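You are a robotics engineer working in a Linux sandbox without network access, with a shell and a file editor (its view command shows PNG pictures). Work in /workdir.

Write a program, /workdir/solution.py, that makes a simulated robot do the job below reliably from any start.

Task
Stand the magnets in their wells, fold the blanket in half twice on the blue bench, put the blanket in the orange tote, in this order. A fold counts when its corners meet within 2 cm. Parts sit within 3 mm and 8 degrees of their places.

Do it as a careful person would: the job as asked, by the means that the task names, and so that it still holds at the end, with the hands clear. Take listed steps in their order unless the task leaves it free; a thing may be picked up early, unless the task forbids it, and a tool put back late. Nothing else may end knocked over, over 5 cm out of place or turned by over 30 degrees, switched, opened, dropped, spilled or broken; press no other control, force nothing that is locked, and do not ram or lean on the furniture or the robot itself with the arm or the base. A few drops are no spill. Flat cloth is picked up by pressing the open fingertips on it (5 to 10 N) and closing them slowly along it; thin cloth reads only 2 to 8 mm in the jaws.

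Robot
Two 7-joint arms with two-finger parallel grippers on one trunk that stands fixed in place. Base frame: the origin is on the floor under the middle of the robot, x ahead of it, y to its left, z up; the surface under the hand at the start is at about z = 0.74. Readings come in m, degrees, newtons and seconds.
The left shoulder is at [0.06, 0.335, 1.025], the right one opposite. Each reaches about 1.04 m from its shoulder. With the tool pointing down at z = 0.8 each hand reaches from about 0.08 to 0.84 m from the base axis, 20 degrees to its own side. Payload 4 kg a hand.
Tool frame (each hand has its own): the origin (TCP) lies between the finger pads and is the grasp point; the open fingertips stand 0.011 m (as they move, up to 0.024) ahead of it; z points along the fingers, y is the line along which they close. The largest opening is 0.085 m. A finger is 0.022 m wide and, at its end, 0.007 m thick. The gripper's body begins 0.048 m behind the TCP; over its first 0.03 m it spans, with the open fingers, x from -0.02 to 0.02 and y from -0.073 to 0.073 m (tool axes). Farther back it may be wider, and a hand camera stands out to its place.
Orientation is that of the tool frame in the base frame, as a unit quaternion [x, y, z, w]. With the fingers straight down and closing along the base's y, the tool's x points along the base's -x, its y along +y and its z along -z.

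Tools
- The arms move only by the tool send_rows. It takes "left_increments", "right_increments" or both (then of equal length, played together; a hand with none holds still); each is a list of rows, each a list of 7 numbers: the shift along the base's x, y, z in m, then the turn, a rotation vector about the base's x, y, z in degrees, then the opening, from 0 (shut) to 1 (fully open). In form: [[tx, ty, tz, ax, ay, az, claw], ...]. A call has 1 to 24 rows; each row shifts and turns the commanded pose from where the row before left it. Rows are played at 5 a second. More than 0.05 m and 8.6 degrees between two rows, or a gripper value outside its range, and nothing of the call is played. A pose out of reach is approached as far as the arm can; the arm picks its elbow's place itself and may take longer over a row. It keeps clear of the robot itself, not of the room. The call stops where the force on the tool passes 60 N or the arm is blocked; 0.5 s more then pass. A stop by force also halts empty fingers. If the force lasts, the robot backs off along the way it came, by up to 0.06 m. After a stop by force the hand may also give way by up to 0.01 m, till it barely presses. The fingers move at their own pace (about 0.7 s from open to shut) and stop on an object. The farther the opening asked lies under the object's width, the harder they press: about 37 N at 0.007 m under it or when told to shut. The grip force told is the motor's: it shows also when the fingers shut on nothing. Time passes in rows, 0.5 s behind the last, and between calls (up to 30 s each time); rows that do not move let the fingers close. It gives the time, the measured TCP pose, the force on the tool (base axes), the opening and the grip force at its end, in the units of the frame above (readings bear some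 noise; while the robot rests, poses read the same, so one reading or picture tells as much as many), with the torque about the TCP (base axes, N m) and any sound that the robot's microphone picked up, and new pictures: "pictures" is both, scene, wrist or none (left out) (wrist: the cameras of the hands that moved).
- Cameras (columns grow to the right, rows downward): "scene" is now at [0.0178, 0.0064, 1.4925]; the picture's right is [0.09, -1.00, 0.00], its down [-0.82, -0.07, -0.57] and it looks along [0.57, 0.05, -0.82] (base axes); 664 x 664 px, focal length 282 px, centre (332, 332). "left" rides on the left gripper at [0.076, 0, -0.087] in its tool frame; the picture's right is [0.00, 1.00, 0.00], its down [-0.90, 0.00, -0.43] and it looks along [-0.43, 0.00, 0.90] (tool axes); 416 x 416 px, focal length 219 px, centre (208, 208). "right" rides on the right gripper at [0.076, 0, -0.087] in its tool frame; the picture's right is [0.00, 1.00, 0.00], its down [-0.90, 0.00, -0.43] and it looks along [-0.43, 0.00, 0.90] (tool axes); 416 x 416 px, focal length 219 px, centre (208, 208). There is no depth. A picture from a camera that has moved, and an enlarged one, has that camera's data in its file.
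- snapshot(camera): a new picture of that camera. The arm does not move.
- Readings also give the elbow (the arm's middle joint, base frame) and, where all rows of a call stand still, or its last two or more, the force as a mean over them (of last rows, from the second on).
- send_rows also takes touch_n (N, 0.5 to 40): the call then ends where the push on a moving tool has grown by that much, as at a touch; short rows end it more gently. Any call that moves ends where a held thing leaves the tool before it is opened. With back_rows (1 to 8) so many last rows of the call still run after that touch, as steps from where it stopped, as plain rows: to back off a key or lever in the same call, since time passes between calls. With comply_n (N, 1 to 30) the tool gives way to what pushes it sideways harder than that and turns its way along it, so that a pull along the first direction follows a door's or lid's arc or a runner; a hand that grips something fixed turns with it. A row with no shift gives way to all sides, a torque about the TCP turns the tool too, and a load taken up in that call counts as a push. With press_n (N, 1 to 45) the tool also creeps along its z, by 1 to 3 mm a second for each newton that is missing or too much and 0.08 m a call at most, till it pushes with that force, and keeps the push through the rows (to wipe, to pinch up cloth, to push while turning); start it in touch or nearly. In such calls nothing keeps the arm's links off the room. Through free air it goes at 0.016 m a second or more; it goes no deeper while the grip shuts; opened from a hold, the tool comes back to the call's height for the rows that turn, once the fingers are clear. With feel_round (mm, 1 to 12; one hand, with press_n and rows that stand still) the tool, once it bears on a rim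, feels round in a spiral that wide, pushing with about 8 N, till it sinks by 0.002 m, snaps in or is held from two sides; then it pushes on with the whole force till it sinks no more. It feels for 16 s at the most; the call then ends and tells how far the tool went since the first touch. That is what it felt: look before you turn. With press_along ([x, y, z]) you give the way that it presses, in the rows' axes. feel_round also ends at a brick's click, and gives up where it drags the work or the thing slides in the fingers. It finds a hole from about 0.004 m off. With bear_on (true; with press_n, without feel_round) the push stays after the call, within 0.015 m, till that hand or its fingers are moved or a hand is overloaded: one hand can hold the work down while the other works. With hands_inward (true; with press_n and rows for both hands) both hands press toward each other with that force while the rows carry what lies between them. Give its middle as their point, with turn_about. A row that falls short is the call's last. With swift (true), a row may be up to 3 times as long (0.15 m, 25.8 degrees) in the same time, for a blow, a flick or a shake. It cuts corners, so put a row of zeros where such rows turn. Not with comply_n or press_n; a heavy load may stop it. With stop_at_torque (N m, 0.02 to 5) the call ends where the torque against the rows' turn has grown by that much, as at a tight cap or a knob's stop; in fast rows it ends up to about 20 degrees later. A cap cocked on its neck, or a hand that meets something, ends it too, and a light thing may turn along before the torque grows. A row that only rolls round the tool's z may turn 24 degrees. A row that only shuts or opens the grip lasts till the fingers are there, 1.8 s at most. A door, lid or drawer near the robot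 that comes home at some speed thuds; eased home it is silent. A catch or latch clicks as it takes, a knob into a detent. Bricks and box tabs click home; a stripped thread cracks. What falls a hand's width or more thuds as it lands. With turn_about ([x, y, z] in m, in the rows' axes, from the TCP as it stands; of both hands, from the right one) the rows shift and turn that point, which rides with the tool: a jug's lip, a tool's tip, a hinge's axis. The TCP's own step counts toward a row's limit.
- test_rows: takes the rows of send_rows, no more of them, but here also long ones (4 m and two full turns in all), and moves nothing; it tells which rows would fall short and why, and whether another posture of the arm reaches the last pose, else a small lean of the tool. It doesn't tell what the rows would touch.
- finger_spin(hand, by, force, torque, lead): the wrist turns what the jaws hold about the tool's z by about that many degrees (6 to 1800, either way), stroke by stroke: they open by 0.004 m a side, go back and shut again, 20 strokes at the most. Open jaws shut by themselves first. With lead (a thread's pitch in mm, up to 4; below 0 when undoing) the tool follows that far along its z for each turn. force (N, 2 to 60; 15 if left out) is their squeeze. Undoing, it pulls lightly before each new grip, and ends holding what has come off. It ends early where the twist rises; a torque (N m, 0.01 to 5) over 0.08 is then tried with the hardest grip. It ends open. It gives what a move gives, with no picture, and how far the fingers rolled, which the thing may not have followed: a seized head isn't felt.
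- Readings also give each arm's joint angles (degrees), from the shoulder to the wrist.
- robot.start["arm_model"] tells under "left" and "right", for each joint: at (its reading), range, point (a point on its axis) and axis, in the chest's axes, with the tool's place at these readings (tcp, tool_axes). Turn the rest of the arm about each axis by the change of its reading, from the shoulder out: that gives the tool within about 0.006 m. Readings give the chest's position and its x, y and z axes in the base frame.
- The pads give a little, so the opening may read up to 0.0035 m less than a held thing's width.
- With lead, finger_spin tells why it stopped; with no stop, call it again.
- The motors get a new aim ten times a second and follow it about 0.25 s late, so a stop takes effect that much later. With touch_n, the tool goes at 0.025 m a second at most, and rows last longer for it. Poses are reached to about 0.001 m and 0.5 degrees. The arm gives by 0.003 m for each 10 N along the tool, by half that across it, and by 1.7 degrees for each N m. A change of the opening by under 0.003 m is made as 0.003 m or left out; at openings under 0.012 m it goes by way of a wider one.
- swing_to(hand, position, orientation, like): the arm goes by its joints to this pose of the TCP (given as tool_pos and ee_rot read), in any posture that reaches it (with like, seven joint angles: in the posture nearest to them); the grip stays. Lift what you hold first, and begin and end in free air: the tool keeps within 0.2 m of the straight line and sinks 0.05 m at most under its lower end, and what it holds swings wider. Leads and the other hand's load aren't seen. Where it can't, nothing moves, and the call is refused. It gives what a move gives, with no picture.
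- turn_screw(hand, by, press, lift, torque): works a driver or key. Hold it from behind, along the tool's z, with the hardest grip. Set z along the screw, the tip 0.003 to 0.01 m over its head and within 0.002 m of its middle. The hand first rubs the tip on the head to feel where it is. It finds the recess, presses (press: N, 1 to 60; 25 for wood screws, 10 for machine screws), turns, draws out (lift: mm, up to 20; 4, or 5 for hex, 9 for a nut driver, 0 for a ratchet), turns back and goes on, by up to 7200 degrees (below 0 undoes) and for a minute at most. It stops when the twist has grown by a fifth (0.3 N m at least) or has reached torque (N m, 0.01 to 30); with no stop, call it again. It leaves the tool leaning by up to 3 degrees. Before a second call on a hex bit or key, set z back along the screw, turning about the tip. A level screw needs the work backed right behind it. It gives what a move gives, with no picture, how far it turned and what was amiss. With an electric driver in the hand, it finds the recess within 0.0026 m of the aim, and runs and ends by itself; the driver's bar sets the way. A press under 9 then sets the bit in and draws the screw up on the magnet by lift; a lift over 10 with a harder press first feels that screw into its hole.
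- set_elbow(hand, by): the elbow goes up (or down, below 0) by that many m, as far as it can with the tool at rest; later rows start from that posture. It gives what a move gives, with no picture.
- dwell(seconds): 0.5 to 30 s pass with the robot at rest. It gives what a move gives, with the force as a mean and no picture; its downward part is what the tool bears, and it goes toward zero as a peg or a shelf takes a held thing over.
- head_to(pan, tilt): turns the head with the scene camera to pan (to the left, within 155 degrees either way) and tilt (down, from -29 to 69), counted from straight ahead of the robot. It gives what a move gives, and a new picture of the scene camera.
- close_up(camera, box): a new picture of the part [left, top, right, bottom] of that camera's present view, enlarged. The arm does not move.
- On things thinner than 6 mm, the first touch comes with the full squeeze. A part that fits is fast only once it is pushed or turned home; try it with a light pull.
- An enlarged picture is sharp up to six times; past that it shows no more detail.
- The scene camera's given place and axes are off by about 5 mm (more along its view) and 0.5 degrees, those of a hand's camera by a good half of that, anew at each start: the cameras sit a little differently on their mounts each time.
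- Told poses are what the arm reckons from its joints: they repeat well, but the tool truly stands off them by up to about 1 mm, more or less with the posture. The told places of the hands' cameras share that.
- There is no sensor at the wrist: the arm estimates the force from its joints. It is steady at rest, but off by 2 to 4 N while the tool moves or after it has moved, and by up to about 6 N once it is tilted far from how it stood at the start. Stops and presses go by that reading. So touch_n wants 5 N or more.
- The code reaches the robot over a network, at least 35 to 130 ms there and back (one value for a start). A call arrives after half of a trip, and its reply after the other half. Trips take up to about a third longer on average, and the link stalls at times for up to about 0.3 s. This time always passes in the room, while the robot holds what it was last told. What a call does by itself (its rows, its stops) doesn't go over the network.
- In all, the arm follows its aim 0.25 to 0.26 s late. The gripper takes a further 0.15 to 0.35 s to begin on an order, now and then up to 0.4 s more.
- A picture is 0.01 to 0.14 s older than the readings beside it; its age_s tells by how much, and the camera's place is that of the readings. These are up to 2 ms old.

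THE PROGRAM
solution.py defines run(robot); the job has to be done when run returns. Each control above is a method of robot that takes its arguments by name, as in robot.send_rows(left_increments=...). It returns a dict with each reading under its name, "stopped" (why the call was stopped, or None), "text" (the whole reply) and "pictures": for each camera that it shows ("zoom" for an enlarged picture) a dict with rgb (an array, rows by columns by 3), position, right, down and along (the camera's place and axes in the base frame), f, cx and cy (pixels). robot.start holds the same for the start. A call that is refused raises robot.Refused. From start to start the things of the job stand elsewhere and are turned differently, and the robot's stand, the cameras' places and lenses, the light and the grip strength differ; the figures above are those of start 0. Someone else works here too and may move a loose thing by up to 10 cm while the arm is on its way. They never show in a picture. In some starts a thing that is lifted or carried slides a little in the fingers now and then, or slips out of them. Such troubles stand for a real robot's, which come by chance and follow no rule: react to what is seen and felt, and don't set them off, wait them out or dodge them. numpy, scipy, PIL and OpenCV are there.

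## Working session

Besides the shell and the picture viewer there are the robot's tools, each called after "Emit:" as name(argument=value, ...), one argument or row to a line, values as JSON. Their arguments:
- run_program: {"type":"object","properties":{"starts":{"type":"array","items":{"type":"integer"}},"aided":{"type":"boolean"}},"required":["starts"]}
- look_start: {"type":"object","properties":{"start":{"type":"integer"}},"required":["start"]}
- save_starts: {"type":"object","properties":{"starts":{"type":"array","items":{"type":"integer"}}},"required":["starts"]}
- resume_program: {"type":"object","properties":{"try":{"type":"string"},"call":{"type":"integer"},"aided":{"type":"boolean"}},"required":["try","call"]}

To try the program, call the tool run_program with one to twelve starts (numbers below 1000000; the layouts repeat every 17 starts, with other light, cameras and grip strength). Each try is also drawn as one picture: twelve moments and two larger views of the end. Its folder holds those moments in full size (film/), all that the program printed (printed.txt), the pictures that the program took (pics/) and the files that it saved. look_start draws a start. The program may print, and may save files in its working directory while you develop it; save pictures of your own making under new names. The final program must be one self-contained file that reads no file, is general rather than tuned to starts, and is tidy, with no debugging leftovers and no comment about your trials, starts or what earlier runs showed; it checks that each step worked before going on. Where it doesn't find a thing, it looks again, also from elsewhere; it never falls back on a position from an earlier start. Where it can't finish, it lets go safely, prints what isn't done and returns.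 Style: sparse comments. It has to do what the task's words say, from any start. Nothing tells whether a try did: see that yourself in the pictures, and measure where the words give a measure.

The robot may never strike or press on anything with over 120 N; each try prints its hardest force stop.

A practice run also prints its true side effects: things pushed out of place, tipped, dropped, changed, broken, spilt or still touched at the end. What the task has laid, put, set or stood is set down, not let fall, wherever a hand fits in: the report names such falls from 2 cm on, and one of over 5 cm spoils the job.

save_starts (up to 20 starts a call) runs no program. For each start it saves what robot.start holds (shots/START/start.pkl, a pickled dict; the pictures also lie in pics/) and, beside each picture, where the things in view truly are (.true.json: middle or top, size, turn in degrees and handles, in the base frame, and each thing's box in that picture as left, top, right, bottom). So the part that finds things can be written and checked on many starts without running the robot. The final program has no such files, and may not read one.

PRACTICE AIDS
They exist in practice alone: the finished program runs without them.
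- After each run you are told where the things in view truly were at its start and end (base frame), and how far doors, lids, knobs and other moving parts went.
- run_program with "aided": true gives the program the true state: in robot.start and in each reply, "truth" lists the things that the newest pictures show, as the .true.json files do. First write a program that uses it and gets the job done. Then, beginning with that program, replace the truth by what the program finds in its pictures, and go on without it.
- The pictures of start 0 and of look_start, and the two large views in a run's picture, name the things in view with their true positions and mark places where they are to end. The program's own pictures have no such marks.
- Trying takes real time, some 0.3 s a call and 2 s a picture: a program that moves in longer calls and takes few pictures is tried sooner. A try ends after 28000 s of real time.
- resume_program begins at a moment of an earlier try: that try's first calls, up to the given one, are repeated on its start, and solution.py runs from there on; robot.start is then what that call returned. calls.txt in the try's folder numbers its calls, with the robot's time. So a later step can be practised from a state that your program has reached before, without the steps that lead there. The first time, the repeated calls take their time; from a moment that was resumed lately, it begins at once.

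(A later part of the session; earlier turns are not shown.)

```bash
cd /workdir; sed -n 1,380p dev/cloth.py
```

```text
# ---------------------------------------------------------------- the blanket: shapes

SHORT, LONG = 0.355, 0.475
SIZES = ((LONG, SHORT), (SHORT, LONG))
DIAGONAL = math.hypot(SHORT, LONG)
JAWS, INSET, BEND = 0.058, 0.026, 0.003
TWO_PLIES, FOUR_PLIES = 0.0014, 0.0034
HEM, LET_GO = 0.03, 0.035
RIDGE, LOOP, ROLL = 0.02, 0.053, 0.038  # cloth in the fingers: first fold, second fold, packet


def shortfall(opening):
    """How far the open fingertips stand behind the shut ones."""
    return 0.0134 * (opening / STROKE) ** 2.7


def trail(f, sign, length, taken, clear=0.025, last=0.015):
    """Stations that draw a hanging piece out flat round a frame's origin; `taken` of its length is in the fingers."""
    hang = length - taken
    path = ((-0.07, hang + clear), (0.07, hang - 0.055), (hang - 0.011, last + 0.026), (hang - 0.005, last))
    return [f.shifted(sign * (a - length / 2), up) for a, up in path]


def haul(edge, hang, last=0.015):
    """Stations that lower a hanging piece before the bench's edge and draw it up over that."""
    return [edge.shifted(a, up) for a, up in ((-0.04, hang + 0.04), (-0.04, 0.04), (0.02, 0.03), (hang + 0.03, last))]


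def haul_flaps(edge):
    """The same for the two free corners that hang from the diagonal."""
    return [edge.shifted(a, up) for a, up in ((0.15, 0.33), (-0.06, 0.32), (-0.06, 0.11), (0.05, 0.1), (0.29, 0.09))]


def trail_tail(f, back=0.0):
    """Points on the way of a hand that trails the hanging blanket; its lowest end comes to lie farther back by `back`."""
    return [f(-0.12, 0, 0.62), f(0.13 - back / 2, 0, 0.43 - back / 2), f(0.38 - back / 2, 0, 0.27 - back / 2)]


def crease(corners, trust=(1, 1)):
    """The line that best mirrors each side's two corners onto each other, and the width across."""
    left, right = corners.mean(1)
    f = line(left, right)

    def misfit(x):
        g = Frame(f(x[0]), f.az + x[1])
        return [t * e for t, (a, b) in zip(trust, corners) for e in ((a + b - 2 * g.origin) @ g.ahead, (a - b) @ g.left)]

    shift, turn = optimize.least_squares(misfit, [0, 0], x_scale=[0.001, 0.2], gtol=1e-14).x
    return Frame(f(shift), f.az + turn), norm(left - right)


def crossing(f, g):
    """Where the crosswise axes of two frames meet."""
    return f(0, g.local(f.origin)[0] / -(f.left @ g.ahead))


class Outline:
    """The blanket as one picture shows it, laid onto the bench top."""
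    CELL = 0.0015

    def __init__(self, view, bench, centre, radius=0.45, z=TOP + 0.002):
        cells = grid(at(centre, z), radius, self.CELL)
        warm, green = view.sample((view.r - view.b) / (view.r + view.b), cells), view.sample(view.g / view.r, cells, 1)
        sure = ndimage.binary_opening(view.sample(view.yellow(), cells) > 0.5, iterations=2)
        cloth = (warm > 0.06) & (green > 0.73) & ndimage.binary_dilation(sure, iterations=5) & (bench.read(bench.space, cells) > -0.03)
        ring = next(iter(rings(ndimage.binary_opening(cloth, np.ones((3, 3))))), None)
        if ring is None or cv2.contourArea(ring) * self.CELL ** 2 < 0.001:
            raise Setback('the blanket is not in view')
        self.view = view
        inside = filled(ring, cloth)
        self.inside = at(cells[inside], TOP)
        shading = view.sample(ndimage.gaussian_gradient_magnitude(np.log(view.r + view.g), 0.8), cells)
        inner = ndimage.binary_erosion(inside, iterations=6)
        self.relief = (np.clip(shading / np.median(shading[inside]) - 2, 0, 4) * inner)[inside]
        self.rim = at(cells[ring[:, 1], ring[:, 0]], TOP)
        backdrop = ndimage.binary_dilation((warm < -0.04) | (green < 0.67), np.ones((3, 3)), 4)
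        self.clear = self.rim[backdrop[ring[:, 1], ring[:, 0]]]
        self.centre = self.inside.mean(0)

    def lobe(self, point, radius=0.04):
        """The share of a disc round a rim point that is cloth, and the way into the cloth."""
        near = self.inside[norm(self.inside - point) < radius]
        return len(near) * self.CELL ** 2 / (math.pi * radius ** 2), unit(near.mean(0) - point)

    def corner(self, toward):
        """The corner that stands out most that way, and the ways along its two edges if it lies flat and square."""
        index = (self.rim @ toward).argmax()
        tip = self.rim[index]
        ring = np.roll(self.rim, -index, 0)
        a, b = line(ring[30], ring[4]), line(ring[-30], ring[-4])
        if abs(a.left @ b.left) < 0.35 and self.view.shows(tip) and norm(crossing(a, b) - tip) < 0.008:
            return crossing(a, b), [a.left, b.left]
        return tip, []

    def roughness(self, a, b):
        """How uneven the cloth looks along a stretch of its rim."""
        ahead, left = line(a, b).local(self.inside)
        return self.relief[(abs(ahead) < 0.06) & (abs(left) < norm(a - b) / 2)].mean()

    def edge(self, f, offsets, reach=0.04):
        """The straight edge near a frame's crosswise axis between two offsets, and how far the rim strays from it."""
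        ahead, left = f.local(self.clear)
        near = (abs(ahead) < reach) & (left > min(offsets)) & (left < max(offsets))
        if near.sum() * self.CELL < 0.03:
            raise Setback('an edge of the blanket is not where it should be')
        fit = optimize.least_squares(lambda x: x[0] + x[1] * left[near] - ahead[near], [np.median(ahead[near]), 0],
                                     x_scale=[0.001, 0.01], loss='soft_l1', f_scale=0.001, gtol=1e-14)
        return Frame(f(fit.x[0]), f.az - math.degrees(fit.x[1])), np.percentile(abs(fit.fun), 90)

    def hems(self):
        """The straight stretches of rim that may be whole edges: a blemish, the ends, and the blanket's size from there."""
        ends = cv2.approxPolyDP(self.rim[:, :2].astype(np.float32), 0.012, True)[:, 0]
        ends = np.c_[ends, np.full(len(ends), TOP)]
        for (a, b), (length, width) in itertools.product(zip(ends, np.roll(ends, 1, 0)), SIZES):
            if line(a, b).local(self.centre)[0] < 0:
                a, b = b, a
            f, lack = line(a, b), width - norm(a - b)
            if -0.025 < lack < 0.07 and length - 0.14 < f.local(self.rim)[0].max() < length + 0.06:
                try:
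                    a, b = (self.edge(Frame(p, f.az), (0.01 * s, 0.08 * s), 0.015)[0].origin for p, s in ((a, -1), (b, 1)))
                except Setback:
                    continue
                rough = max(self.roughness(a, a - 0.08 * f.left), self.roughness(b, b + 0.08 * f.left))
                blunt = max(abs(self.lobe(p)[0] - 0.25) for p in (a, b))
                print('hem', width, round(lack, 3), round(rough, 2), round(blunt, 3), float(f.az), f.origin)
                if blunt < 0.13:
                    yield max(lack, 0) / 0.02 + rough / 0.3 + blunt / 0.05 + 3.5 * (width > length), (a, b), length, width

    def corners(self, az):
        """Where the four edges meet, by side (left, right) and end (ahead, behind), and how ragged the edges are."""
        centre, _, turn = cv2.minAreaRect(self.rim[:, :2].astype(np.float32))
        edges = []
        for quarter in (0, 180, 90, -90):
            f = Frame(np.r_[centre, TOP], az + wrap(4 * (turn - az)) / 4 + quarter)
            ahead, left = f.local(self.rim)
            edges.append(self.edge(f.shifted(ahead.max()), 0.75 * np.array([left.min(), left.max()])))
        frames, strays = zip(*edges)
        return np.array([[crossing(side, end) for end in frames[:2]] for side in frames[2:]]), np.array(strays)


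# ---------------------------------------------------------------- the blanket: where to work

def dangling(hand, p):
    return easiest(hand, p, tilt=45, tilts=(-20, 40 + 90 * min(p[..., 2].max() - TOP, 0.55)))


class Layout:
    """Chooses places and hand poses that both arms reach with ease."""

    def __init__(self, bench):
        self.bench = bench
        self.tails = {h: self.plan_tail(h) for h in HANDS}
        self.flaps = self.plan_flaps()
        self.picker, self.rough = self.plan_long_lay()

    def frames(self, footprint, turns, count=400):
        """Frames in which the points (ahead, left, margin) lie on free bench."""
        spots = self.bench.spots
        every = Frame(np.repeat(spots, len(turns), 0), np.tile(turns, len(spots)))
        lack = np.max([margin - self.bench.room(every(a, s)) for a, s, margin in footprint], 0)
        fitting = np.flatnonzero(lack <= max(np.sort(lack)[10], 0))
        near = norm(every.origin[fitting, :2]) < norm(every.origin[fitting, :2]).min() + 0.2
        return every[np.random.default_rng(0).permutation(fitting[near])[:count]]

    def plan_tail(self, holder):
        """Where one hand trails the lowest end over the bench for the other."""
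        taker = OTHER[holder]
        turns = self.bench.front.az + SIDE[holder] * np.arange(30, 151, 15)
        f = self.frames([(-0.12, 0, 0.09), (0.1, 0, 0.11), (0.3, 0, 0.08)], turns)
        track = [dangling(holder, p) for p in trail_tail(f)]
        cost = sum(c + self.hazard({holder: q, taker: resting(taker, self.bench.middle)}) for q, c in track)
        for a in (0, 0.17):
            q, c = choices(taker, f(a), f.az, 10, (-20, 40))
            cost += (c + self.hazard({taker: q, holder: track[-1][0][:, None]})).min(-1)
        return f[cost.argmin()]

    def plan_flaps(self):
        """Where at the bench's edge the blanket is drawn up when it hangs from its diagonal."""
        edge = self.bench.edge(0.23)
        cramped = sum(np.maximum(0.06 - self.bench.read(self.bench.clutter, edge(0.29, s * 0.27)), 0) for s in (-1, 1))
        return edge[(self.effort(self.abreast(haul_flaps(edge), DIAGONAL - 0.07)) + 60 * cramped).argmin()]

    def sheets(self, length, width):
        """Frames that face away from the robot, with room for the flat blanket."""
        turns = self.bench.front.az + np.arange(-120, 121, 7.5)
        turns = turns[abs(wrap(turns - heading(self.bench.middle) / 2)) < 70]
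        return self.frames([(a * length / 2, s * width / 2, 0.02) for s in (1, 0, -1) for a in (1.1, 0.3, -0.3, -1)], turns, 250)

    def plan_long_lay(self):
        """The hand that takes a flap, and where to lay the blanket so that the short edge on its side is within reach."""
        f = self.sheets(SHORT, LONG)
        laying = self.effort(self.abreast(trail(f, -1, SHORT, 0.04, last=LET_GO), LONG - 0.06, 60))
        plans = []
        for h in HANDS:
            side = Frame(f(0, SIDE[h] * (LONG / 2 - HEM)), f.az)
            cost = laying + 2 * np.minimum(*(self.astride(side.turned(turn), SHORT)[1] for turn in (90, -90)))
            plans.append((cost.min(), h, f[cost.argmin()]))
        print('rough', [(round(float(c), 1), h, float(f.az)) for c, h, f in plans])
        return min(plans, key=lambda plan: plan[0])[1:]

    def lays(self, length, width, taken):
        """The ways to draw the blanket out by an edge: forth or back, the stations, where it comes to lie, and a cost."""
        front, f = self.bench.edge(width / 2 + 0.02), self.sheets(length, width)
        ways = [(sign, trail(f, sign, length, taken, last=LET_GO), f, 2) for sign in (1, -1)]
        ways.append((1, haul(front, length - taken, LET_GO), front.shifted(0.03 + length / 2), 0))
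        for sign, stations, f, bias in ways:
            folding = np.min([self.astride(f.turned(turn), SHORT)[1] for turn in ((0,) if length > width else (90, -90))], 0)
            yield sign, stations, f, bias + 2 * folding + self.bench.crowding(f.box(length, width))

    def plan_short_lay(self, span):
        """The stations and the place for the blanket when it hangs from a short edge."""
        plans = []
        for _, stations, f, cost in self.lays(LONG, SHORT, 0.04):
            cost = cost + self.effort(self.abreast(stations, span, 60))
            best = cost.argmin()
            plans.append((cost[best], [g[best] for g in stations], f[best]))
        print('short', [round(float(plan[0]), 1) for plan in plans])
        return min(plans, key=lambda plan: plan[0])[1:]

    def plan_spread(self, ends, length, width):
        """For drawing the blanket out by a hem: the cost, the grips, the stations, and where it comes to lie."""
        hem, span = line(*ends).shifted(HEM), norm(ends[0] - ends[1])
        plans = []
        for sign, stations, f, cost in self.lays(length, width, HEM + RIDGE):
            start = hem.turned(90 + 90 * sign)
            grips, pinching = self.astride(start, span)
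            cost = cost + 2 * pinching + self.effort(self.track(start, grips, stations))
            best = cost.argmin()
            plans.append((cost[best], grips, [g[best] for g in stations], f[best].box(length + 0.06, width + 0.06)))
        print('spreading', [round(float(plan[0]), 1) for plan in plans])
        return min(plans, key=lambda plan: plan[0])

    def hazard(self, poses):
        """A cost for hands that come near each other or the things on the bench."""
        low = sum(np.maximum(0.01 - self.bench.headroom(balls(h, poses[h])[..., 1:8, :], RADII[1:8]), 0) for h in HANDS)
        gap = clearance(poses)
        return (np.maximum(0.06 - gap, 0) / 0.04) ** 2 + (np.maximum(0.015 - gap, 0) / 0.004) ** 2 + (low / 0.01) ** 2

    def pair(self, options):
        """The best of both hands' choices taken together, and its cost."""
        (a, left), (b, right) = (options[h] for h in HANDS)
        cost = left[..., :, None] + right[..., None, :] + self.hazard({'left': a[..., :, None, :], 'right': b[..., None, :, :]})
        cost = cost.reshape(left.shape[:-1] + (-1,))
        i, j = np.divmod(cost.argmin(-1), right.shape[-1])
        return {'left': pick(a, i), 'right': pick(b, j)}, cost.min(-1)

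    def effort(self, track):
        """A quick estimate of a track's cost."""
        return sum(sum(c.min(-1) for _, c in options.values())
                   + np.minimum(self.hazard({h: pick(q, c.argmin(-1)) for h, (q, c) in options.items()}), 1)
                   for options in track)

    def astride(self, f, width):
        """The best poses for pinching the two ends of a crease, and their cost."""
        turns, leans = np.repeat([-90, 90], 7), np.tile(np.arange(-20, 41, 10), 2)
        q = {h: pose(f(0, SIDE[h] * (width / 2 - INSET))[..., None, :], f.az[..., None] + turns, leans) for h in HANDS}
        return self.pair({h: (q[h], strain(h, q[h]) + ((leans - 5) / 60) ** 2) for h in HANDS})

    def abreast(self, stations, width, turn=30):
        """Both hands' choices at each station, side by side and turned toward each other."""
        for g in stations:
            up = g.origin[..., 2].max() - TOP
            yield {h: choices(h, g(0, SIDE[h] * width / 2), g.az - SIDE[h] * turn, 100 * up - 15, (-40, 55 + 90 * up), 45)
                   for h in HANDS}

    def track(self, start, grips, stations):
        """Both hands' choices on the way that lifts a pinched line and takes it through the stations."""
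        width = norm(grips['left'][:3] - grips['right'][:3])
        first = stations[0]
        lift = [Frame(at(start.origin + s * (first.origin - start.origin), TOP + r * (first.origin[..., 2] - TOP + 0.02)),
                      start.az + s * wrap(first.az - start.az)) for s, r in ((0.05, 0.5), (0.2, 1), (0.6, 1))]
        for g in lift + stations:
            up = g.origin[..., 2].max() - TOP
            options = {h: choices(h, g(0, SIDE[h] * width / 2), q[3] + g.az - start.az, q[4], (-20, 40 + 100 * up),
                                  roll=45 if up < 0.035 else 60) for h, q in grips.items()}
            yield {h: (q, cost + ((q[..., 4] - grips[h][4]) / 50) ** 2) for h, (q, cost) in options.items()}

    def into_tote(self, place, start, sign, length):
        """Stations that lay the packet across the tote."""
        f = Frame(place.origin, place.az + math.copysign(90, wrap(start.az - place.az)))
        return trail(f.shifted(sign * 0.006, FLOOR), sign, length, ROLL, clear=0.05)

    def plan_folds(self, start, place):
        """Where at the bench's edge the first fold is drawn up; the second crease, and the way the packet is drawn."""
        edge, hang = self.bench.edge(SHORT / 2 + 0.02), LONG / 2 - RIDGE
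        hauling = (self.effort(self.track(start, self.astride(start, SHORT)[0], haul(edge, hang))) + norm(edge.origin - start.origin)
                   + self.bench.crowding(edge.shifted(0.15).box(LONG / 2, SHORT)))
        plans = []
        for turn, sign in itertools.product((90, -90), (1, -1)):
            creases = Frame(edge(0.03 + LONG / 4), edge.az + turn)
            cost = hauling + sum(3 * self.astride(creases.shifted(sign * a), LONG / 2)[1] for a in (0, 0.08))
            f = creases[cost.argmin()]
            packing = self.track(f, self.astride(f, LONG / 2)[0], self.into_tote(place, f, sign, SHORT / 2))
            plans.append((cost.min() + sum(self.pair(options)[1] for options in packing), haul(edge[cost.argmin()], hang), f, sign))
        print('packing', [(round(float(c), 1), float(f.az), s) for c, _, f, s in plans])
        return min(plans, key=lambda plan: plan[0])[1:]


# ---------------------------------------------------------------- the blanket: handling

class Blanket:
    def __init__(self, arms, bench, bed):
        self.arms, self.bench, self.layout = arms, bench, Layout(bench)
        self.bed = bed
        self.drawn = np.zeros(3)
        self.expect(bench.heap)

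    def place(self):
        """The middle of the tote's large compartment."""
        return self.bench.tote.shifted(self.bed)

    def expect(self, centre, size=0.4):
        """Notes where to look for the blanket next."""
        self.whereabouts = Frame(at(centre, TOP), self.bench.front.az).box(size, size)

    def check_hold(self, *hands):
        if not all(self.arms.holds(h) for h in hands or HANDS):
            raise Setback('the blanket slipped out')

    def gather(self, poses, wide, narrow=0.012, above=0.04, drift=np.zeros(3)):
        """Presses the open fingertips on the cloth and draws them together along it; the hands go by drift meanwhile."""
        arms = self.arms
        for h in poses:
            arms.claw[h] = wide / STROKE
        arms.glide({h: [moved(q, (up + 0.00018 * abs(q[4])) * UP) for up in (above, 0.006 - shortfall(wide))]
                    for h, q in poses.items()})
        count = round((wide - narrow) / 0.006)
        widths = np.linspace(wide, narrow, count + 1)
        shifts = drift / count - 0.6 * np.diff(shortfall(widths))[:, None] * UP
        press = dict(press_n=8, press_along=[0, 0, -1])
        for _ in range(3):
            arms.play({h: [[0] * 6 + [wide / STROKE]] * 4 for h in poses}, **press)
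            if all(arms.now[h + '_ft_force'][2] > 5 for h in poses):
                break
        arms.play({h: np.c_[shifts, np.zeros((count, 3)), widths[1:] / STROKE] for h in poses}, **press)
        for h in poses:
            arms.claw[h] = narrow / STROKE
        print('pinch', [(arms.gap(h), arms.now[h + '_ft_force'][2]) for h in poses])

    def ease_off(self):
        self.arms.play({h: [[0, 0, 0.007, 0, 0, 0, self.arms.claw[h]]] for h in HANDS})

    def has_all_plies(self):
        self.arms.grip(HANDS, 0)
        print('pinch', [(self.arms.gap(h), self.arms.now[h + '_grasp_force']) for h in HANDS])
        return min(map(self.arms.gap, HANDS)) > FOUR_PLIES

    def lift(self, *hands):
        """Shuts the fingers and lifts what they pinch off the bench; tells whether it came along."""
        rows = [[0, 0, 0.012, 0, 0, 0, 0]] * 2 + [[0] * 7]
        if self.arms.claw[hands[0]]:
            rows = [[0, 0, 0.002, 0, 0, 0, 0]] + [[0] * 7] * 6 + rows
        self.arms.claw.update(dict.fromkeys(hands, 0))
        self.drawn = np.zeros(3)
        self.arms.play({h: rows for h in hands})
        print('lifted', [(self.arms.gap(h), self.arms.now[h + '_grasp_force']) for h in hands])
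        return all(self.arms.gap(h) > TWO_PLIES for h in hands)

    def pinch(self, hand, q, opening):
        self.gather({hand: q}, opening)
        return self.lift(hand)

    def beside(self, hand, q, cost):
        """The best of a hand's choices, with the other hand where it is."""
        cost = cost + self.layout.hazard({hand: q, OTHER[hand]: self.arms.pose(OTHER[hand])})
        return q.reshape(-1, 6)[cost.argmin()]

    def carry(self, station, width, turn=30):
        """Lifts both hands a little and brings them side by side."""
        goals = self.layout.pair(next(self.layout.abreast([station], width, turn)))[0]
        self.arms.glide({h: [in_reach(h, moved(self.arms.pose(h), 0.08 * UP)), goals[h]] for h in HANDS})
        self.check_hold()

    def follow(self, track):
        """Lets the hanging piece come to rest, and lays it down through the last three stations."""
        track = [self.layout.pair(options)[0] for options in track]
        for part, step, rest in ((track[:-3], 0.04, 3), (track[-3:], 0.028, 0)):
            self.arms.glide({h: [p[h] for p in part] for h in HANDS}, step=step, rest=rest)
```

```bash
cd /workdir; sed -n 380,730p dev/cloth.py; cat dev/dbg.py dev/resume.py dev/t30.py
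```

```text
            self.arms.glide({h: [p[h] for p in part] for h in HANDS}, step=step, rest=rest)
            print('follow', [self.arms.gap(h) for h in HANDS])
            self.check_hold()

    def sweep_off(self, ahead, opening=0.026, rise=0.0):
        """Opens the fingers and brushes the gathered cloth down ahead of them."""
        arms = self.arms
        arms.grip(HANDS, opening)
        steps = (0.006 * UP + ahead / 3, (0.008 + rise) * UP + ahead, 0.08 * UP + ahead)
        arms.glide({h: [moved(arms.pose(h), d) for d in steps] for h in HANDS}, step=0.02)

    def span(self):
        return norm(self.arms.tip('left') - self.arms.tip('right'))

    def stretch(self, most):
        """Draws the hands apart until the cloth is taut; gives the span."""
        arms = self.arms
        along = unit(arms.tip('left') - arms.tip('right'))
        for _ in range(3):
            more = max(most - self.span(), 0.004) / 2 * along
            reply = arms.glide({h: [moved(arms.pose(h), SIDE[h] * more)] for h in HANDS}, step=0.01, ease=False, touch_n=7)
            if not reply['stopped'] or np.subtract(reply['right_ft_force'], reply['left_ft_force']) @ along > 4:
                break
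        print('stretch', self.span())
        self.check_hold()
        return self.span()

    def let_go(self):
        self.arms.grip(HANDS, max(JAWS, *map(self.arms.gap, HANDS)))
        self.arms.rise(*HANDS, z=TOP + 0.1)

    def put_down(self):
        """Sets whatever is held aloft down on the free bench, and opens the hands."""
        arms, f = self.arms, self.layout.flaps.shifted(0.25)
        holders = [h for h in HANDS if arms.holds(h)]
        if any(arms.tip(h)[2] > TOP + 0.1 for h in holders):
            self.expect(f.origin, 0.5)
            with contextlib.suppress(Setback):
                if len(holders) == 2:
                    for up in (0.4, 0.06):
                        self.carry(f.shifted(0, up), min(self.span(), 0.3))
                else:
                    hand, = holders
                    arms.withdraw(OTHER[hand])
                    arms.go(hand, *(dangling(hand, at(p, TOP + up))[0]
                                    for p, up in ((arms.tip(hand), 0.55), (f.origin, 0.55), (f.origin, 0.06))))
        self.let_go()

    # From the heap to the flat sheet

    def take_any(self, outline, extra):
        """Pinches the heap at its most pointed end."""
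        rim = outline.rim[::8]
        lobes = [outline.lobe(p) for p in rim]
        spots = rim + (0.03 + 1.5 * extra) * np.array([inward for _, inward in lobes])
        hand = nearer(outline.centre)
        q, cost = easiest(hand, spots, swing=30)
        cost += 3 * np.array([share for share, _ in lobes]) - 2 * norm(rim - outline.centre)
        cost += (self.bench.read(self.bench.space, q) < 0.04) + 3 * (abs(self.bench.tote.outside(q)) < 0.05)
        self.arms.reach({hand: in_reach(hand, moved(q[cost.argmin()], 0.12 * UP))})
        if not self.pinch(hand, q[cost.argmin()], JAWS + extra):
            raise Setback('could not pick up the blanket')
        return hand

    def peek(self, hand, f, length, width):
        """The outline in a part of the bench, as the free hand sees it."""
        self.arms.claw[hand] = 1.0
        self.arms.rise(hand, z=TOP + 0.1)
        view = self.arms.view_from(hand, self.beside(hand, *sightings(hand, f.box(length, width))))
        return Outline(view, self.bench, f.origin, 0.3)

    def end_grip(self, hand, point, az, swing):
        """A pose with the low edges of the fingertips astride a point, facing along a line either way."""
        q = self.beside(hand, *choices(hand, np.tile(point, (2, 1)), az + np.array([0, 180]), 10, (-20, 40), swing))
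        return moved(q, 0.011 * np.sign(q[4]) * at(axes(q)[0], 0))

    def take_tail(self, holder):
        """Lets the blanket hang, trails its lowest end over the bench, and pinches that with the other hand."""
        arms, taker, f = self.arms, OTHER[holder], self.layout.tails[holder]
        back, extra, trailed = 0, 0, False
        for _ in range(4):
            if not trailed:
                arms.withdraw(taker)
                top, *rest = (dangling(holder, p)[0] for p in trail_tail(f, back))
                arms.go(holder, in_reach(holder, dangling(holder, at(arms.tip(holder), top[2]))[0]), top, rest=3)
                self.expect(f(0.1), 0.5)
                self.check_hold(holder)
                arms.go(holder, *rest, step=0.035)
            self.check_hold(holder)
            outline = self.peek(taker, f.shifted(0.08), 0.36, 0.22)
            tip, edges = outline.corner(-f.ahead)
            inward = unit(sum(edges)) if edges else outline.lobe(tip)[1]
            q = self.end_grip(taker, tip + (0.031 + extra) * inward, heading(inward), 30)
            print('tail', f.local(tip), heading(inward) - f.az, bool(edges), strain(taker, q), q[3:])
            trailed = strain(taker, q) < 2
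            if not trailed:
                back = np.clip(back + f.local(tip)[0] - 0.08, 0, 0.24)
            elif self.pinch(taker, q, 0.044 + extra):
                return
            else:
                extra += 0.008
        raise Setback('could not pinch the trailing end')

    def holds_diagonal(self):
        self.carry(self.layout.flaps.shifted(0.22, 0.22), min(self.span(), 0.42))
        return self.stretch(DIAGONAL) > DIAGONAL - 0.105

    def take_flap(self):
        """Lays the two free corners on the bench and changes one hand over to one; tells whether that worked."""
        arms, f, picker = self.arms, self.layout.flaps, self.layout.picker
        self.follow(self.layout.abreast(haul_flaps(f), self.span() - 0.02))
        self.expect(f(0.2), 0.5)
        arms.grip([picker], STROKE)
        kept = at(arms.tip(OTHER[picker]), TOP)
        for extra in (0, 0.004, 0.008):
            outline = self.peek(picker, Frame(f(0.12, SIDE[picker] * 0.04), f.az), 0.26, 0.36)
            corners = [outline.corner(way(f.az + 180 - SIDE[picker] * turn)) for turn in (30, 15, 45, 0, -25)]
            print('flap', [(np.round(f.local(tip), 3), bool(edges), round(apart(tip, kept), 3)) for tip, edges in corners])
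            corners = [(tip, edges) for tip, edges in corners if edges and f.local(tip)[0] < 0.2]
            if not corners:
                break
            tip, edges = max(corners, key=lambda corner: apart(corner[0], kept))
            across, along = sorted(edges, key=lambda edge: edge @ (kept - tip))
            q = self.end_grip(picker, tip + (HEM + extra) * across + (INSET + extra) * along, heading(along), 15)
            if strain(picker, q) < 3 and self.pinch(picker, q, 0.044 + extra):
                return True
        return False

    def holds_edge(self):
        self.carry(self.layout.rough.shifted(0, 0.4), min(self.span(), SHORT - 0.11), 60)
        return SHORT - 0.115 < self.stretch(LONG) < LONG - 0.01

    def lay_down(self, stations, whereabouts):
        """Lets go of the edge that was drawn through some stations."""
        self.drawn = unit(at(stations[-1].origin - stations[0].origin, 0))
        self.whereabouts = whereabouts
        self.let_go()

    def lay_by_edge(self):
        span, f = self.span() - 0.012, self.layout.rough
        if span > SHORT - 0.03:
            middle = Frame(f(0, SIDE[self.layout.picker] * (LONG - 0.1 - span) / 2), f.az)
            stations, size = trail(middle, -1, SHORT, 0.04, last=LET_GO), (SHORT, LONG)
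        else:
            (stations, f), size = self.layout.plan_short_lay(span), (LONG, SHORT)
        self.follow(self.layout.abreast(stations, span, 60))
        self.lay_down(stations, f.box(*np.add(size, 0.06)))

    def lay_roughly(self, holder):
        """Goes hand over hand by the lowest end to two opposite corners, then to an edge, and lays the blanket down."""
        for _ in range(10):
            try:
                self.take_tail(holder)
                holder = OTHER[holder]
                if self.holds_diagonal():
                    holder = self.layout.picker
                    if self.take_flap() and self.holds_edge():
                        return self.lay_by_edge()
            except Setback as setback:
                print('SETBACK', setback, self.arms.now['time'])
                if not any(map(self.arms.holds, HANDS)):
                    raise
            holder = holder if self.arms.holds(holder) else OTHER[holder]
        raise Setback('could not get hold of an edge')

    def spread(self, grips, stations, whereabouts):
        """Takes the blanket by an edge and draws it out flat."""
        self.arms.reach({h: moved(q, 0.07 * UP) for h, q in grips.items()})
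        self.gather(grips, 0.044)
        self.take_along(stations)
        self.lay_down(stations, whereabouts)

    def find(self):
        """The outline of the whole blanket."""
        for size in (0.5, 0.6, 0.6):
            try:
                outline = self.inspect(self.whereabouts)
            except Setback:
                self.expect(survey_bench(self.arms, self.bench.tote).heap, size)
                continue
            centre, sides, turn = cv2.minAreaRect(outline.rim[:, :2].astype(np.float32))
            hidden = (~outline.view.unscreened(outline.rim)).mean()
            print('found', hidden, sides)
            self.whereabouts = Frame(np.r_[centre, TOP], turn).box(*(np.array(sides) + 0.06 + 0.3 * hidden))
            if hidden < 0.1 + 2 * (size - 0.5):
                return outline
        raise Setback('got no clear view of the blanket')

    def flat_corners(self, outline):
        """The corners, those of the surer end first, if the blanket lies flat; else None.

        The end that trailed last is sure. The other may then be tucked in, for it drops open when it hangs.
        """
        _, sides, turn = cv2.minAreaRect(outline.rim[:, :2].astype(np.float32))
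        f = Frame(np.tile(outline.centre, (2, 1)), turn + 90 * (sides[0] < sides[1]) + np.array([0, 180]))
        if abs(np.sort(sides) - (SHORT, LONG)).max() > 0.065:
            return None
        corners, strays = outline.corners(f.az[self.layout.astride(f, SHORT)[1].argmin()])
        trailed = abs(f.ahead[0] @ self.drawn) > 0.8
        doubts = corners[0] @ self.drawn if trailed else [outline.roughness(*corners[:, end]) for end in (0, 1)]
        corners = corners[:, np.argsort(doubts)]
        lengths, widths = norm(corners[:, 0] - corners[:, 1]) - LONG, norm(corners[0] - corners[1]) - SHORT
        blunt = norm(outline.rim - corners[..., None, :]).min(-1) * outline.view.unscreened(corners)
        print('size', 1000 * lengths, 1000 * widths, 1000 * strays, 1000 * blunt.ravel(), [outline.roughness(*corners[:, end]) for end in (0, 1)], corners[..., :2].ravel())
        if (lengths.max() > 0.015 or lengths.min() < (-0.065 if trailed else -0.012) or (abs(widths) > (0.012, 0.025)).any()
                or blunt[:, 0].max() > 0.009 or strays[2:].max() > 0.005):
            return None
        corners[:, 1] = corners[:, 0] + LONG * unit(corners[:, 1] - corners[:, 0])
        return corners

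    def spreads(self, outline):
        """Plans for drawing the blanket out again, best first; not by the edge that was held last, which may hide a tuck."""
        plans = [(blemish, self.layout.plan_spread(ends, *size)) for blemish, ends, *size in outline.hems()
                 if line(*ends).ahead @ self.drawn > -0.7]
        return [plan[1:] for _, plan in sorted(plans, key=lambda p: p[0] + p[1][0] / 15) if plan[0] < 40]

    def unfold(self):
        """Works on the blanket, by how it looks, until it lies flat; gives its corners."""
        spreads = failures = 0
        for _ in range(16):
            try:
                outline = self.find()
                with contextlib.suppress(Setback):
                    corners = self.flat_corners(outline)
                    if corners is not None:
                        return corners
                plans = self.spreads(outline) if spreads < 4 else []
                if len(plans) > failures // 2:
                    spreads += 1
                    self.spread(*plans[failures // 2])
                    print('STAGE spread', self.arms.now['time'])
                else:
                    spreads = 0
                    self.lay_roughly(self.take_any(outline, 0.008 * (failures % 3)))
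                    print('STAGE rough', self.arms.now['time'])
                failures = 0
            except Setback as setback:
                print('SETBACK', setback, self.arms.now['time'])
                failures += 1
                self.put_down()
        raise Setback('could not lay the blanket flat')

    # Folding

    def inspect(self, points, z=TOP + 0.002):
        return Outline(self.arms.overlook(points), self.bench, points.mean(0), z=z)

    def measure(self, f, length, width, z=TOP + 0.002):
        """The corners of the piece, which must lie flat and be of the given size."""
        self.whereabouts = f.box(length + 0.08, width + 0.08)
        corners, strays = self.inspect(self.whereabouts, z).corners(f.az)
        lengths, widths = norm(corners[:, 0] - corners[:, 1]) - length, norm(corners[0] - corners[1]) - width
        print('size', 1000 * lengths, 1000 * widths, 1000 * strays, corners[..., :2].ravel())
        if max(abs(lengths).max(), abs(widths).max()) > 0.03:
            raise Setback('the blanket does not lie as it should')
        return corners

    def hover(self, f, width, height):
        """Takes both hands over the ends of a line; gives the outlines that they see."""
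        reply = self.arms.reach({h: moved(q, height * UP) for h, q in self.layout.astride(f, width)[0].items()}, 'wrist')
        return [Outline(self.arms.look(h, reply), self.bench, f.origin, 0.35) for h in HANDS]

    def refine(self, corners, ends):
        """The corners again, each side's as the hand over that side sees the given ends."""
        f, width = crease(corners)
        corners = corners.copy()
        for side, outline in enumerate(self.hover(f, width, 0.6 * norm(corners[0, 0] - corners[0, 1]) - 0.08)):
            inward = np.array([0.02, 0.11]) * (2 * side - 1)
            try:
                shifts = [outline.edge(Frame(corners[side, end], f.az), inward, 0.015)[0].origin - corners[side, end] for end in ends]
            except Setback:
                continue
            print('refine', side, [round(1000 * s @ f.ahead, 1) for s in shifts])
            corners[side] += shifts
        return corners

    def take_along(self, stations):
        """Lifts the pinched line, so that the plies hang together, and lays them down through the stations."""
        grips = {h: self.arms.pose(h) for h in HANDS}
        if not self.lift(*HANDS):
            raise Setback('could not pinch the crease')
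        self.follow(self.layout.track(line(*(at(grips[h][:3], TOP) for h in HANDS)), grips, stations))

    def fold_once(self, corners):
        """Folds the long way, by the crease; gives the plan for the second fold."""
        f, width = crease(self.refine(corners, [0]))
        stations, second, sign = self.layout.plan_folds(f, self.place())
        self.gather(self.layout.astride(f, width)[0], 0.042)
        self.take_along(stations)
        self.sweep_off(0.03 * stations[0].ahead)
        return self.measure(second, SHORT, LONG / 2), sign

    def fold_again(self, corners, sign):
        """Folds across the first fold; the ridge is gathered tall, so that the jaws hold both plies below its top."""
        arms = self.arms
        opener = HANDS[int((corners[0, 0] - corners[1, 0]) @ self.bench.ahead > 0)]
        f, width = crease(self.refine(corners, [0, 1]), [1 if h == opener else 0.4 for h in HANDS])
        grips = self.layout.astride(f.shifted(-sign * BEND), width)[0]
        self.gather(grips, 0.076, 0.03)
        self.ease_off()
        arms.grip(HANDS, 0.076)
        self.gather(grips, 0.076, 0.022, above=0.003)
        self.ease_off()
        if not self.has_all_plies():
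            raise Setback('could not pinch both plies')
        packet = f.shifted(sign * 0.02)
        self.take_along(trail(packet, sign, SHORT / 2, LOOP))
        self.sweep_off(0.03 * sign * f.ahead, 0.035, 0.02)
        return packet

    def take_packet(self, f, sign):
        """One finger of each hand holds the packet down, and the other rolls its crease up against that."""
        for _ in range(3):
            corners = self.measure(f, SHORT / 2 - 0.008, LONG / 2)
            ends = corners[:, int(sign > 0)]
            f, width = line(*corners.mean(1)), norm(ends[0] - ends[1])
            grips = self.layout.astride(line(*ends).shifted(sign * (0.124 + 0.031)), width)[0]
            for q in grips.values():
                q[5] = -2 * sign * (axes(q)[1] @ f.ahead)
            self.arms.reach({h: moved(q, 0.07 * UP) for h, q in grips.items()})
            self.gather(grips, 0.062, 0.016, drift=-0.023 * sign * f.ahead)
            if self.has_all_plies():
                return f
            self.sweep_off(0.03 * sign * f.ahead, 0.035, 0.02)
        raise Setback('could not pick up the folded blanket')

    def put_away(self, packet, sign):
        stations = self.layout.into_tote(self.place(), self.take_packet(packet, sign), sign, SHORT / 2)
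        self.take_along(stations)
        self.sweep_off(0.02 * sign * stations[0].ahead, 0.035, 0.02)
        self.measure(Frame(self.place().origin, stations[0].az), SHORT / 2 - 0.008, LONG / 2, TOP + FLOOR + 0.002)

    def fold_and_store(self):
        """Folds the blanket and lays it in the tote, starting over when a step fails."""
        for _ in range(5):
            corners = self.unfold()
            print('STAGE flat', self.arms.now['time'])
            try:
                corners, sign = self.fold_once(corners)
                print('STAGE half', self.arms.now['time'])
                self.bench.tote = survey_tote(self.arms, self.bench.tote)[0]
                packet = self.fold_again(corners, sign)
                print('STAGE quarter', self.arms.now['time'])
                self.put_away(packet, sign)
                print('STAGE done', self.arms.now['time'])
                return
            except Setback as setback:
                print('SETBACK', setback, self.arms.now['time'])
                self.put_down()
        raise Setback('the folds did not come out right')


import time as _time, traceback as _tb, builtins as _bi, json as _json
np.set_printoptions(precision=4, suppress=True, linewidth=220, legacy='1.25')
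_LOG = open('log.txt', 'w', buffering=1)
def print(*a):
    _LOG.write('## ' + ' '.join(map(str, a)) + '\n')
    if a[0] in ('size', 'follow', 'pinch', 'stretch', 'tail', 'flap', 'found') and _SPY and 'blanket' in _SPY[0].truth:
        c = _SPY[0].corners(); d = [int(1000 * norm(c[i] - c[j])) for i, j in ((0, 1), (1, 2), (2, 3), (3, 0), (0, 2), (1, 3))]
        rel = np.round(1000 * (c - c.mean(0))).astype(int).tolist() if max(d) < 80 else np.round(1000 * (c - [0, 0, TOP])).astype(int).tolist()
        _LOG.write(f'##      TRUE {d} {rel} top {_SPY[0].truth["blanket"]["top_z"]}\n')
_SPY = []

class Spy:
    def __init__(s, robot):
        _SPY.append(s); s.r = robot; s.start = robot.start; s.Refused = robot.Refused; s.n = 0; s.truth = {}; s.note(robot.start); s.t0 = _time.time(); s.last = None; s.cap = 1e9; s.t = 0
    def note(s, r):
        for t in r.get('truth') or []: s.truth[t['name']] = t
    def corners(s): return np.array(s.truth['blanket']['own_corners'])
    def __getattr__(s, name):
        def f(**k):
            if s.t > s.cap: raise TimeoutError('cap')
            r = getattr(s.r, name)(**k); s.n += 1; s.note(r); s.t = r.get('time') or s.t
            who = '<'.join(x.name for x in _tb.extract_stack()[::-1] if x.name not in ('f', 'call', 'play', 'glide', 'go', '<module>', 'run', '_run_code', '_run_module_as_main', '_run_module_code', 'run_path', '<listcomp>', '<dictcomp>'))
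            who = '<'.join(who.split('<')[:5])
            line = f'[{s.n}] {name} {who} t={r.get("time")} real={_time.time()-s.t0:.0f} {"+".join(r.get("pictures") or {})}'
            if 'time' in r:
                for h in HANDS:
                    if h + '_increments' in k or k.get('hand') == h:
                        tip = np.array(r[h + '_tool_pos']) + Rotation.from_quat(r[h + '_ee_rot']).apply([0, 0, TIP])
                        line += f' | {h[0]} {tip} F{r[h+"_ft_force"]} gap {r[h+"_finger_gap"]} g{r[h+"_grasp_force"]} q{np.round(r[h+"_joint angles"]).astype(int)}'
            _LOG.write(line + '\n')
            for l in r['text'].split('\n'):
                if not l.startswith(('left_', 'right_', 'time', 'chest', 'head pan', 'left joints', 'right joints', 'taken', 'stops so far')): _LOG.write('     > ' + l[:200] + '\n')
            if 'blanket' in s.truth and s.truth['blanket']['own_corners'] != s.last:
                s.last = s.truth['blanket']['own_corners']
                _LOG.write(f'     c {s.last} open {s.truth["blanket"]["lies_open"]} top {s.truth["blanket"]["top_z"]}\n')
            return r
        return f


def resumed(robot, centre=(0.52, -0.265), az=0.0, claw=1.0):
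    arms = Arms.__new__(Arms); arms.robot = robot; arms.now = robot.start; arms.claw = {h: claw for h in HANDS}; arms.gain = {}; arms.shift = {}
    tote = Tote.__new__(Tote); Frame.__init__(tote, np.array([*centre, TOP]), az); tote.length, tote.width = 0.345, 0.228
    bench = Bench.__new__(Bench); bench.tote = tote
    bench.cells = cells = grid(tote(0.1, 0.4), Bench.RADIUS, Bench.CELL)
    u, v = tote.local(cells)
    bench.space = np.minimum.reduce([u + 0.21, 0.42 - u, v + 0.21, 0.71 - v]); bench.clutter = np.maximum(0.71 - v, 0)
    bench.heap = tote(0.05, 0.42); bench.front = Frame(tote(-0.21, 0.3), az); bench.ahead = bench.front.ahead; bench.depth = 0.63
    spots = cells[::3, ::3].reshape(-1, 3)
    bench.spots = spots[(bench.room(spots) > 0.012) & (norm(spots - bench.heap) < 0.55)]
    bench.middle = bench.spots[bench.room(bench.spots).argmax()]
    arms.focus = bench.middle
    return arms, bench

mm = lambda x: np.round(1000 * np.array(x)).astype(int).tolist()
def state(robot, arms, name, g):
    c = robot.corners(); d = c - c.mean(0)
    print(name, mm(np.c_[d @ g.ahead, d @ g.left, d[:, 2]]), 'worst', mm(max(norm(p - q) for p in c for q in c)), 'mid', mm(c.mean(0)), [arms.gap(h) for h in HANDS], robot.truth['blanket']['top_z'], robot.truth['blanket']['lies_open'])

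_run = run
def run(robot):
    robot = Spy(robot); robot.cap = KKK
    try:
        _run(robot)
    except Exception:
        print(_tb.format_exc())
        robot.cap = 1e9
        robot.snapshot(camera='scene')
```

```bash
cd /workdir; ls -t dev | head -60 | tr '\n' ' '; echo; cat dev/t24.py; echo -----; cat dev/t29.py; ls runs | tr '\n' ' ' | cut -c1-1500
```

```text
cloth.py t30.py main.py magnets.py room.py sub.py core.py core_v5.py cloth_v11.py s2.sh chk3.py t28.py dbg.py room_v1.py core_v4.py cloth_v10.py t29.py chk_plan2.py cloth_v9.py odd.py mont.py pics.py hang.py resume.py cloth_v8.py chk_plan.py core_v3.py cloth_v7.py t27.py t26.py t25.py t24.py t23.py t20.py cloth_v6.py t22.py t21.py cloth_v5.py t19.py t18.py t17.py t16.py t15.py t14.py cloth_v4.py t13.py off.py t12.py cloth_v3.py core_v2.py t11.py bench_truth.py t10.py t9.py cloth_v2.py t8.py t7.py t6.py t5.py t3.py 


HAND_BALLS[5] = [0, 0, 0.125, 0.03]
def head_zoom(arms, p, r=45):
    v = View(arms.call('snapshot', camera='scene')['pictures']['scene']) if not hasattr(arms, 'head') else arms.head
    arms.head = v
    x, y = v.pixel(p)
    arms.call('close_up', camera='scene', box=[int(x - r), int(y - r), int(x + r), int(y + r)])

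def grips_(arms): return [(arms.gap(h), arms.now[h + '_grasp_force']) for h in HANDS]

def run(robot):
    robot = Spy(robot)
    try:
        O = dict(opening=0.05, tilt=0, variants=((0, 0.04, 0.02), (-30, 0.04, 0.02)), down=0.008, lean=0)
        O.update(KKK); print(O)
        arms, bench = resumed(robot, claw=1.0)
        b = Blanket(arms, bench, 0.0275)
        f, width = Frame(np.array([0.4535, 0.0545, TOP]), 89.8), 0.235
        g = Frame(f.origin, -90.0)
        az = {'left': 179.8, 'right': -0.2}
        def poses(s, bank=0, tilt=0):
            return {h: pose(s(0, SIDE[h] * (width / 2 - INSET)), az[h], O['tilt'] + (tilt if h == 'right' else -tilt), bank * -SIDE[h]) for h in HANDS}
        grips = poses(f)
        print(grips, clearance(grips), [strain(h, grips[h]) for h in HANDS])
        arms.reach({h: moved(q, 0.06 * UP) for h, q in grips.items()})
        b.gather(grips, O['opening'])
        b.lift(*HANDS)
        def go(stations, bank, tilt=0, **k):
            arms.glide({h: [poses(s, bank, tilt)[h] for s in stations] for h in HANDS}, **k)
        packet = f.shifted(0.02)
        hang = SHORT / 2 - 0.024
        S = lambda a, up: packet.shifted(-(a - SHORT / 4), up)
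        for bank, drag, last in O['variants']:
            go([S(0.07, 0.12), S(-0.04, hang + 0.025)], 0, 10, step=0.04, rest=3)
            state(robot, arms, f'hang {bank}', g)
            go([S(0.08, hang - 0.055), S(hang - 0.011, drag)], bank, step=0.028)
            state(robot, arms, f'dragged {bank} {drag}', g)
            go([S(hang - 0.007, last)], 0, step=0.02)
            state(robot, arms, f'laid {last}', g)
        held = {h: arms.pose(h) for h in HANDS}
        arms.grip(HANDS, 0.035)
        arms.glide({h: [moved(q, 0.05 * UP)] for h, q in held.items()}, pictures='wrist')
        state(robot, arms, 'free', g)
        arms.grip(HANDS, 0.05)
        arms.glide({h: [pose(at(q[:3], TOP + O['down']), q[3], q[4], -SIDE[h] * O['lean']) for up in (0,)] for h, q in held.items()}, step=0.02)
        print('force', [arms.now[h + '_ft_force'] for h in HANDS])
        arms.grip(HANDS, 0)
        print('again', grips_(arms))
        b.lift(*HANDS)
        go([S(0.07, 0.12), S(-0.04, hang + 0.025)], 0, 10, step=0.04, rest=3)
        state(robot, arms, 'hang', g)
    except Exception:
        print(_tb.format_exc())
        arms.look('scene')
-----

def run(robot):
    robot = Spy(robot)
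    try:
        arms, bench = resumed(robot)
        b = Blanket(arms, bench, 0.0275)
        arms.reach({}, 'both')
        c = robot.corners(); mid = c.mean(0)
        def pts(far):
            cs = sorted(c, key=lambda p: p[0])[2:] if far else sorted(c, key=lambda p: p[0])[:2]
            cs = sorted(cs, key=lambda p: -p[1])
            out = {}
            for h, p in zip(HANDS, cs):
                inward = unit(np.sign(at(mid - p, 0)))
                az = heading(inward) + 180 * far
                tilt = (20 if h == 'left' else 35) if far else 0
                q = pose(at(p, TOP) + 0.031 * inward, az, tilt)
                out[h] = moved(q, 0.011 * at(axes(q)[0], 0))
            return out
        def report(name, t0):
            print('RESULT', name, round(arms.now['time'] - t0, 1), [(arms.gap(h), arms.now[h + '_grasp_force']) for h in HANDS])
        for name, far in (('B', 0), ('B', 1), ('B', 2)):
            g = pts(far) if far < 2 else b.layout.astride(Frame(at(mid, TOP), 0.0), SHORT)[0]
            arms.reach({h: moved(q, 0.07 * UP) for h, q in g.items()})
            b.gather(g, 0.044); t0 = arms.now['time']
            if name == 'A':
                arms.play({h: [[0, 0, 0.003, 0, 0, 0, arms.claw[h]]] for h in HANDS})
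                arms.grip(HANDS, 0)
            else:
                for h in HANDS: arms.claw[h] = 0
                arms.play({h: [[0, 0, 0.007, 0, 0, 0, 0.012 / STROKE], [0] * 6 + [0.012 / STROKE], [0] * 7, [0] * 7] for h in HANDS})
            report(name, t0)
            b.lift(*HANDS); report(name + ' lifted', t0)
            arms.grip(HANDS, 0.05); arms.rise(*HANDS, z=0.82)
    except Exception:
        print(_tb.format_exc())
002_start4 003_start0 004_start0 004_start2 004_start4 004_start9 005_start0 005_start1 005_start13 005_start9 006_start0 006_start1 006_start13 006_start15 006_start2 006_start4 006_start7 006_start9 007_start0 007_start1 007_start13 007_start2 007_start7 007_start9 008_start1 009_start1 010_start1 011_start1 012_start0 013_start1 014_start1 015_start1 016_start1 017_start1 018_start1 019_start1 020_start1 021_start1 022_start1 023_start1 024_start1 025_start1 026_start1 027_start1 028_start1 029_start1 030_start1 031_start1 032_start1 033_start1 034_start1 035_start1 036_start1 037_start1 038_start0 038_start18 038_start4 038_start9 039_start18 039_start21 039_start24 039_start25 039_start26 039_start32 040_start25 041_start1 042_start1 043_start1 044_start1 045_start1 046_start1 047_start1 048_start1 049_start1 050_start1 051_start1 052_start1 053_start1 054_start1 055_start1 056_start1 057_start1 058_start1 059_start1 060_start0 060_start1 060_start15 060_start2 060_start3 060_start4 060_start7 060_start9 061_start0 061_start1 061_start12 061_start13 061_start14 061_start15 061_start2 061_start3 061_start4 061_start5 061_start7 061_start9 062_start0 062_start1 062_start12 062_start13 062_start14 062_start15 062_start2 062_start3 062_start4 062_start5 062_start7 062_start9 063_start1 064_start1 065_start1 066_start0 066_start1 066_start12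 066_start13 066_start14 066_start15 066_start2 066_start3 066_start4 066_start5 066_start7 066_start9 067_start34 067_start36 067_start3
```

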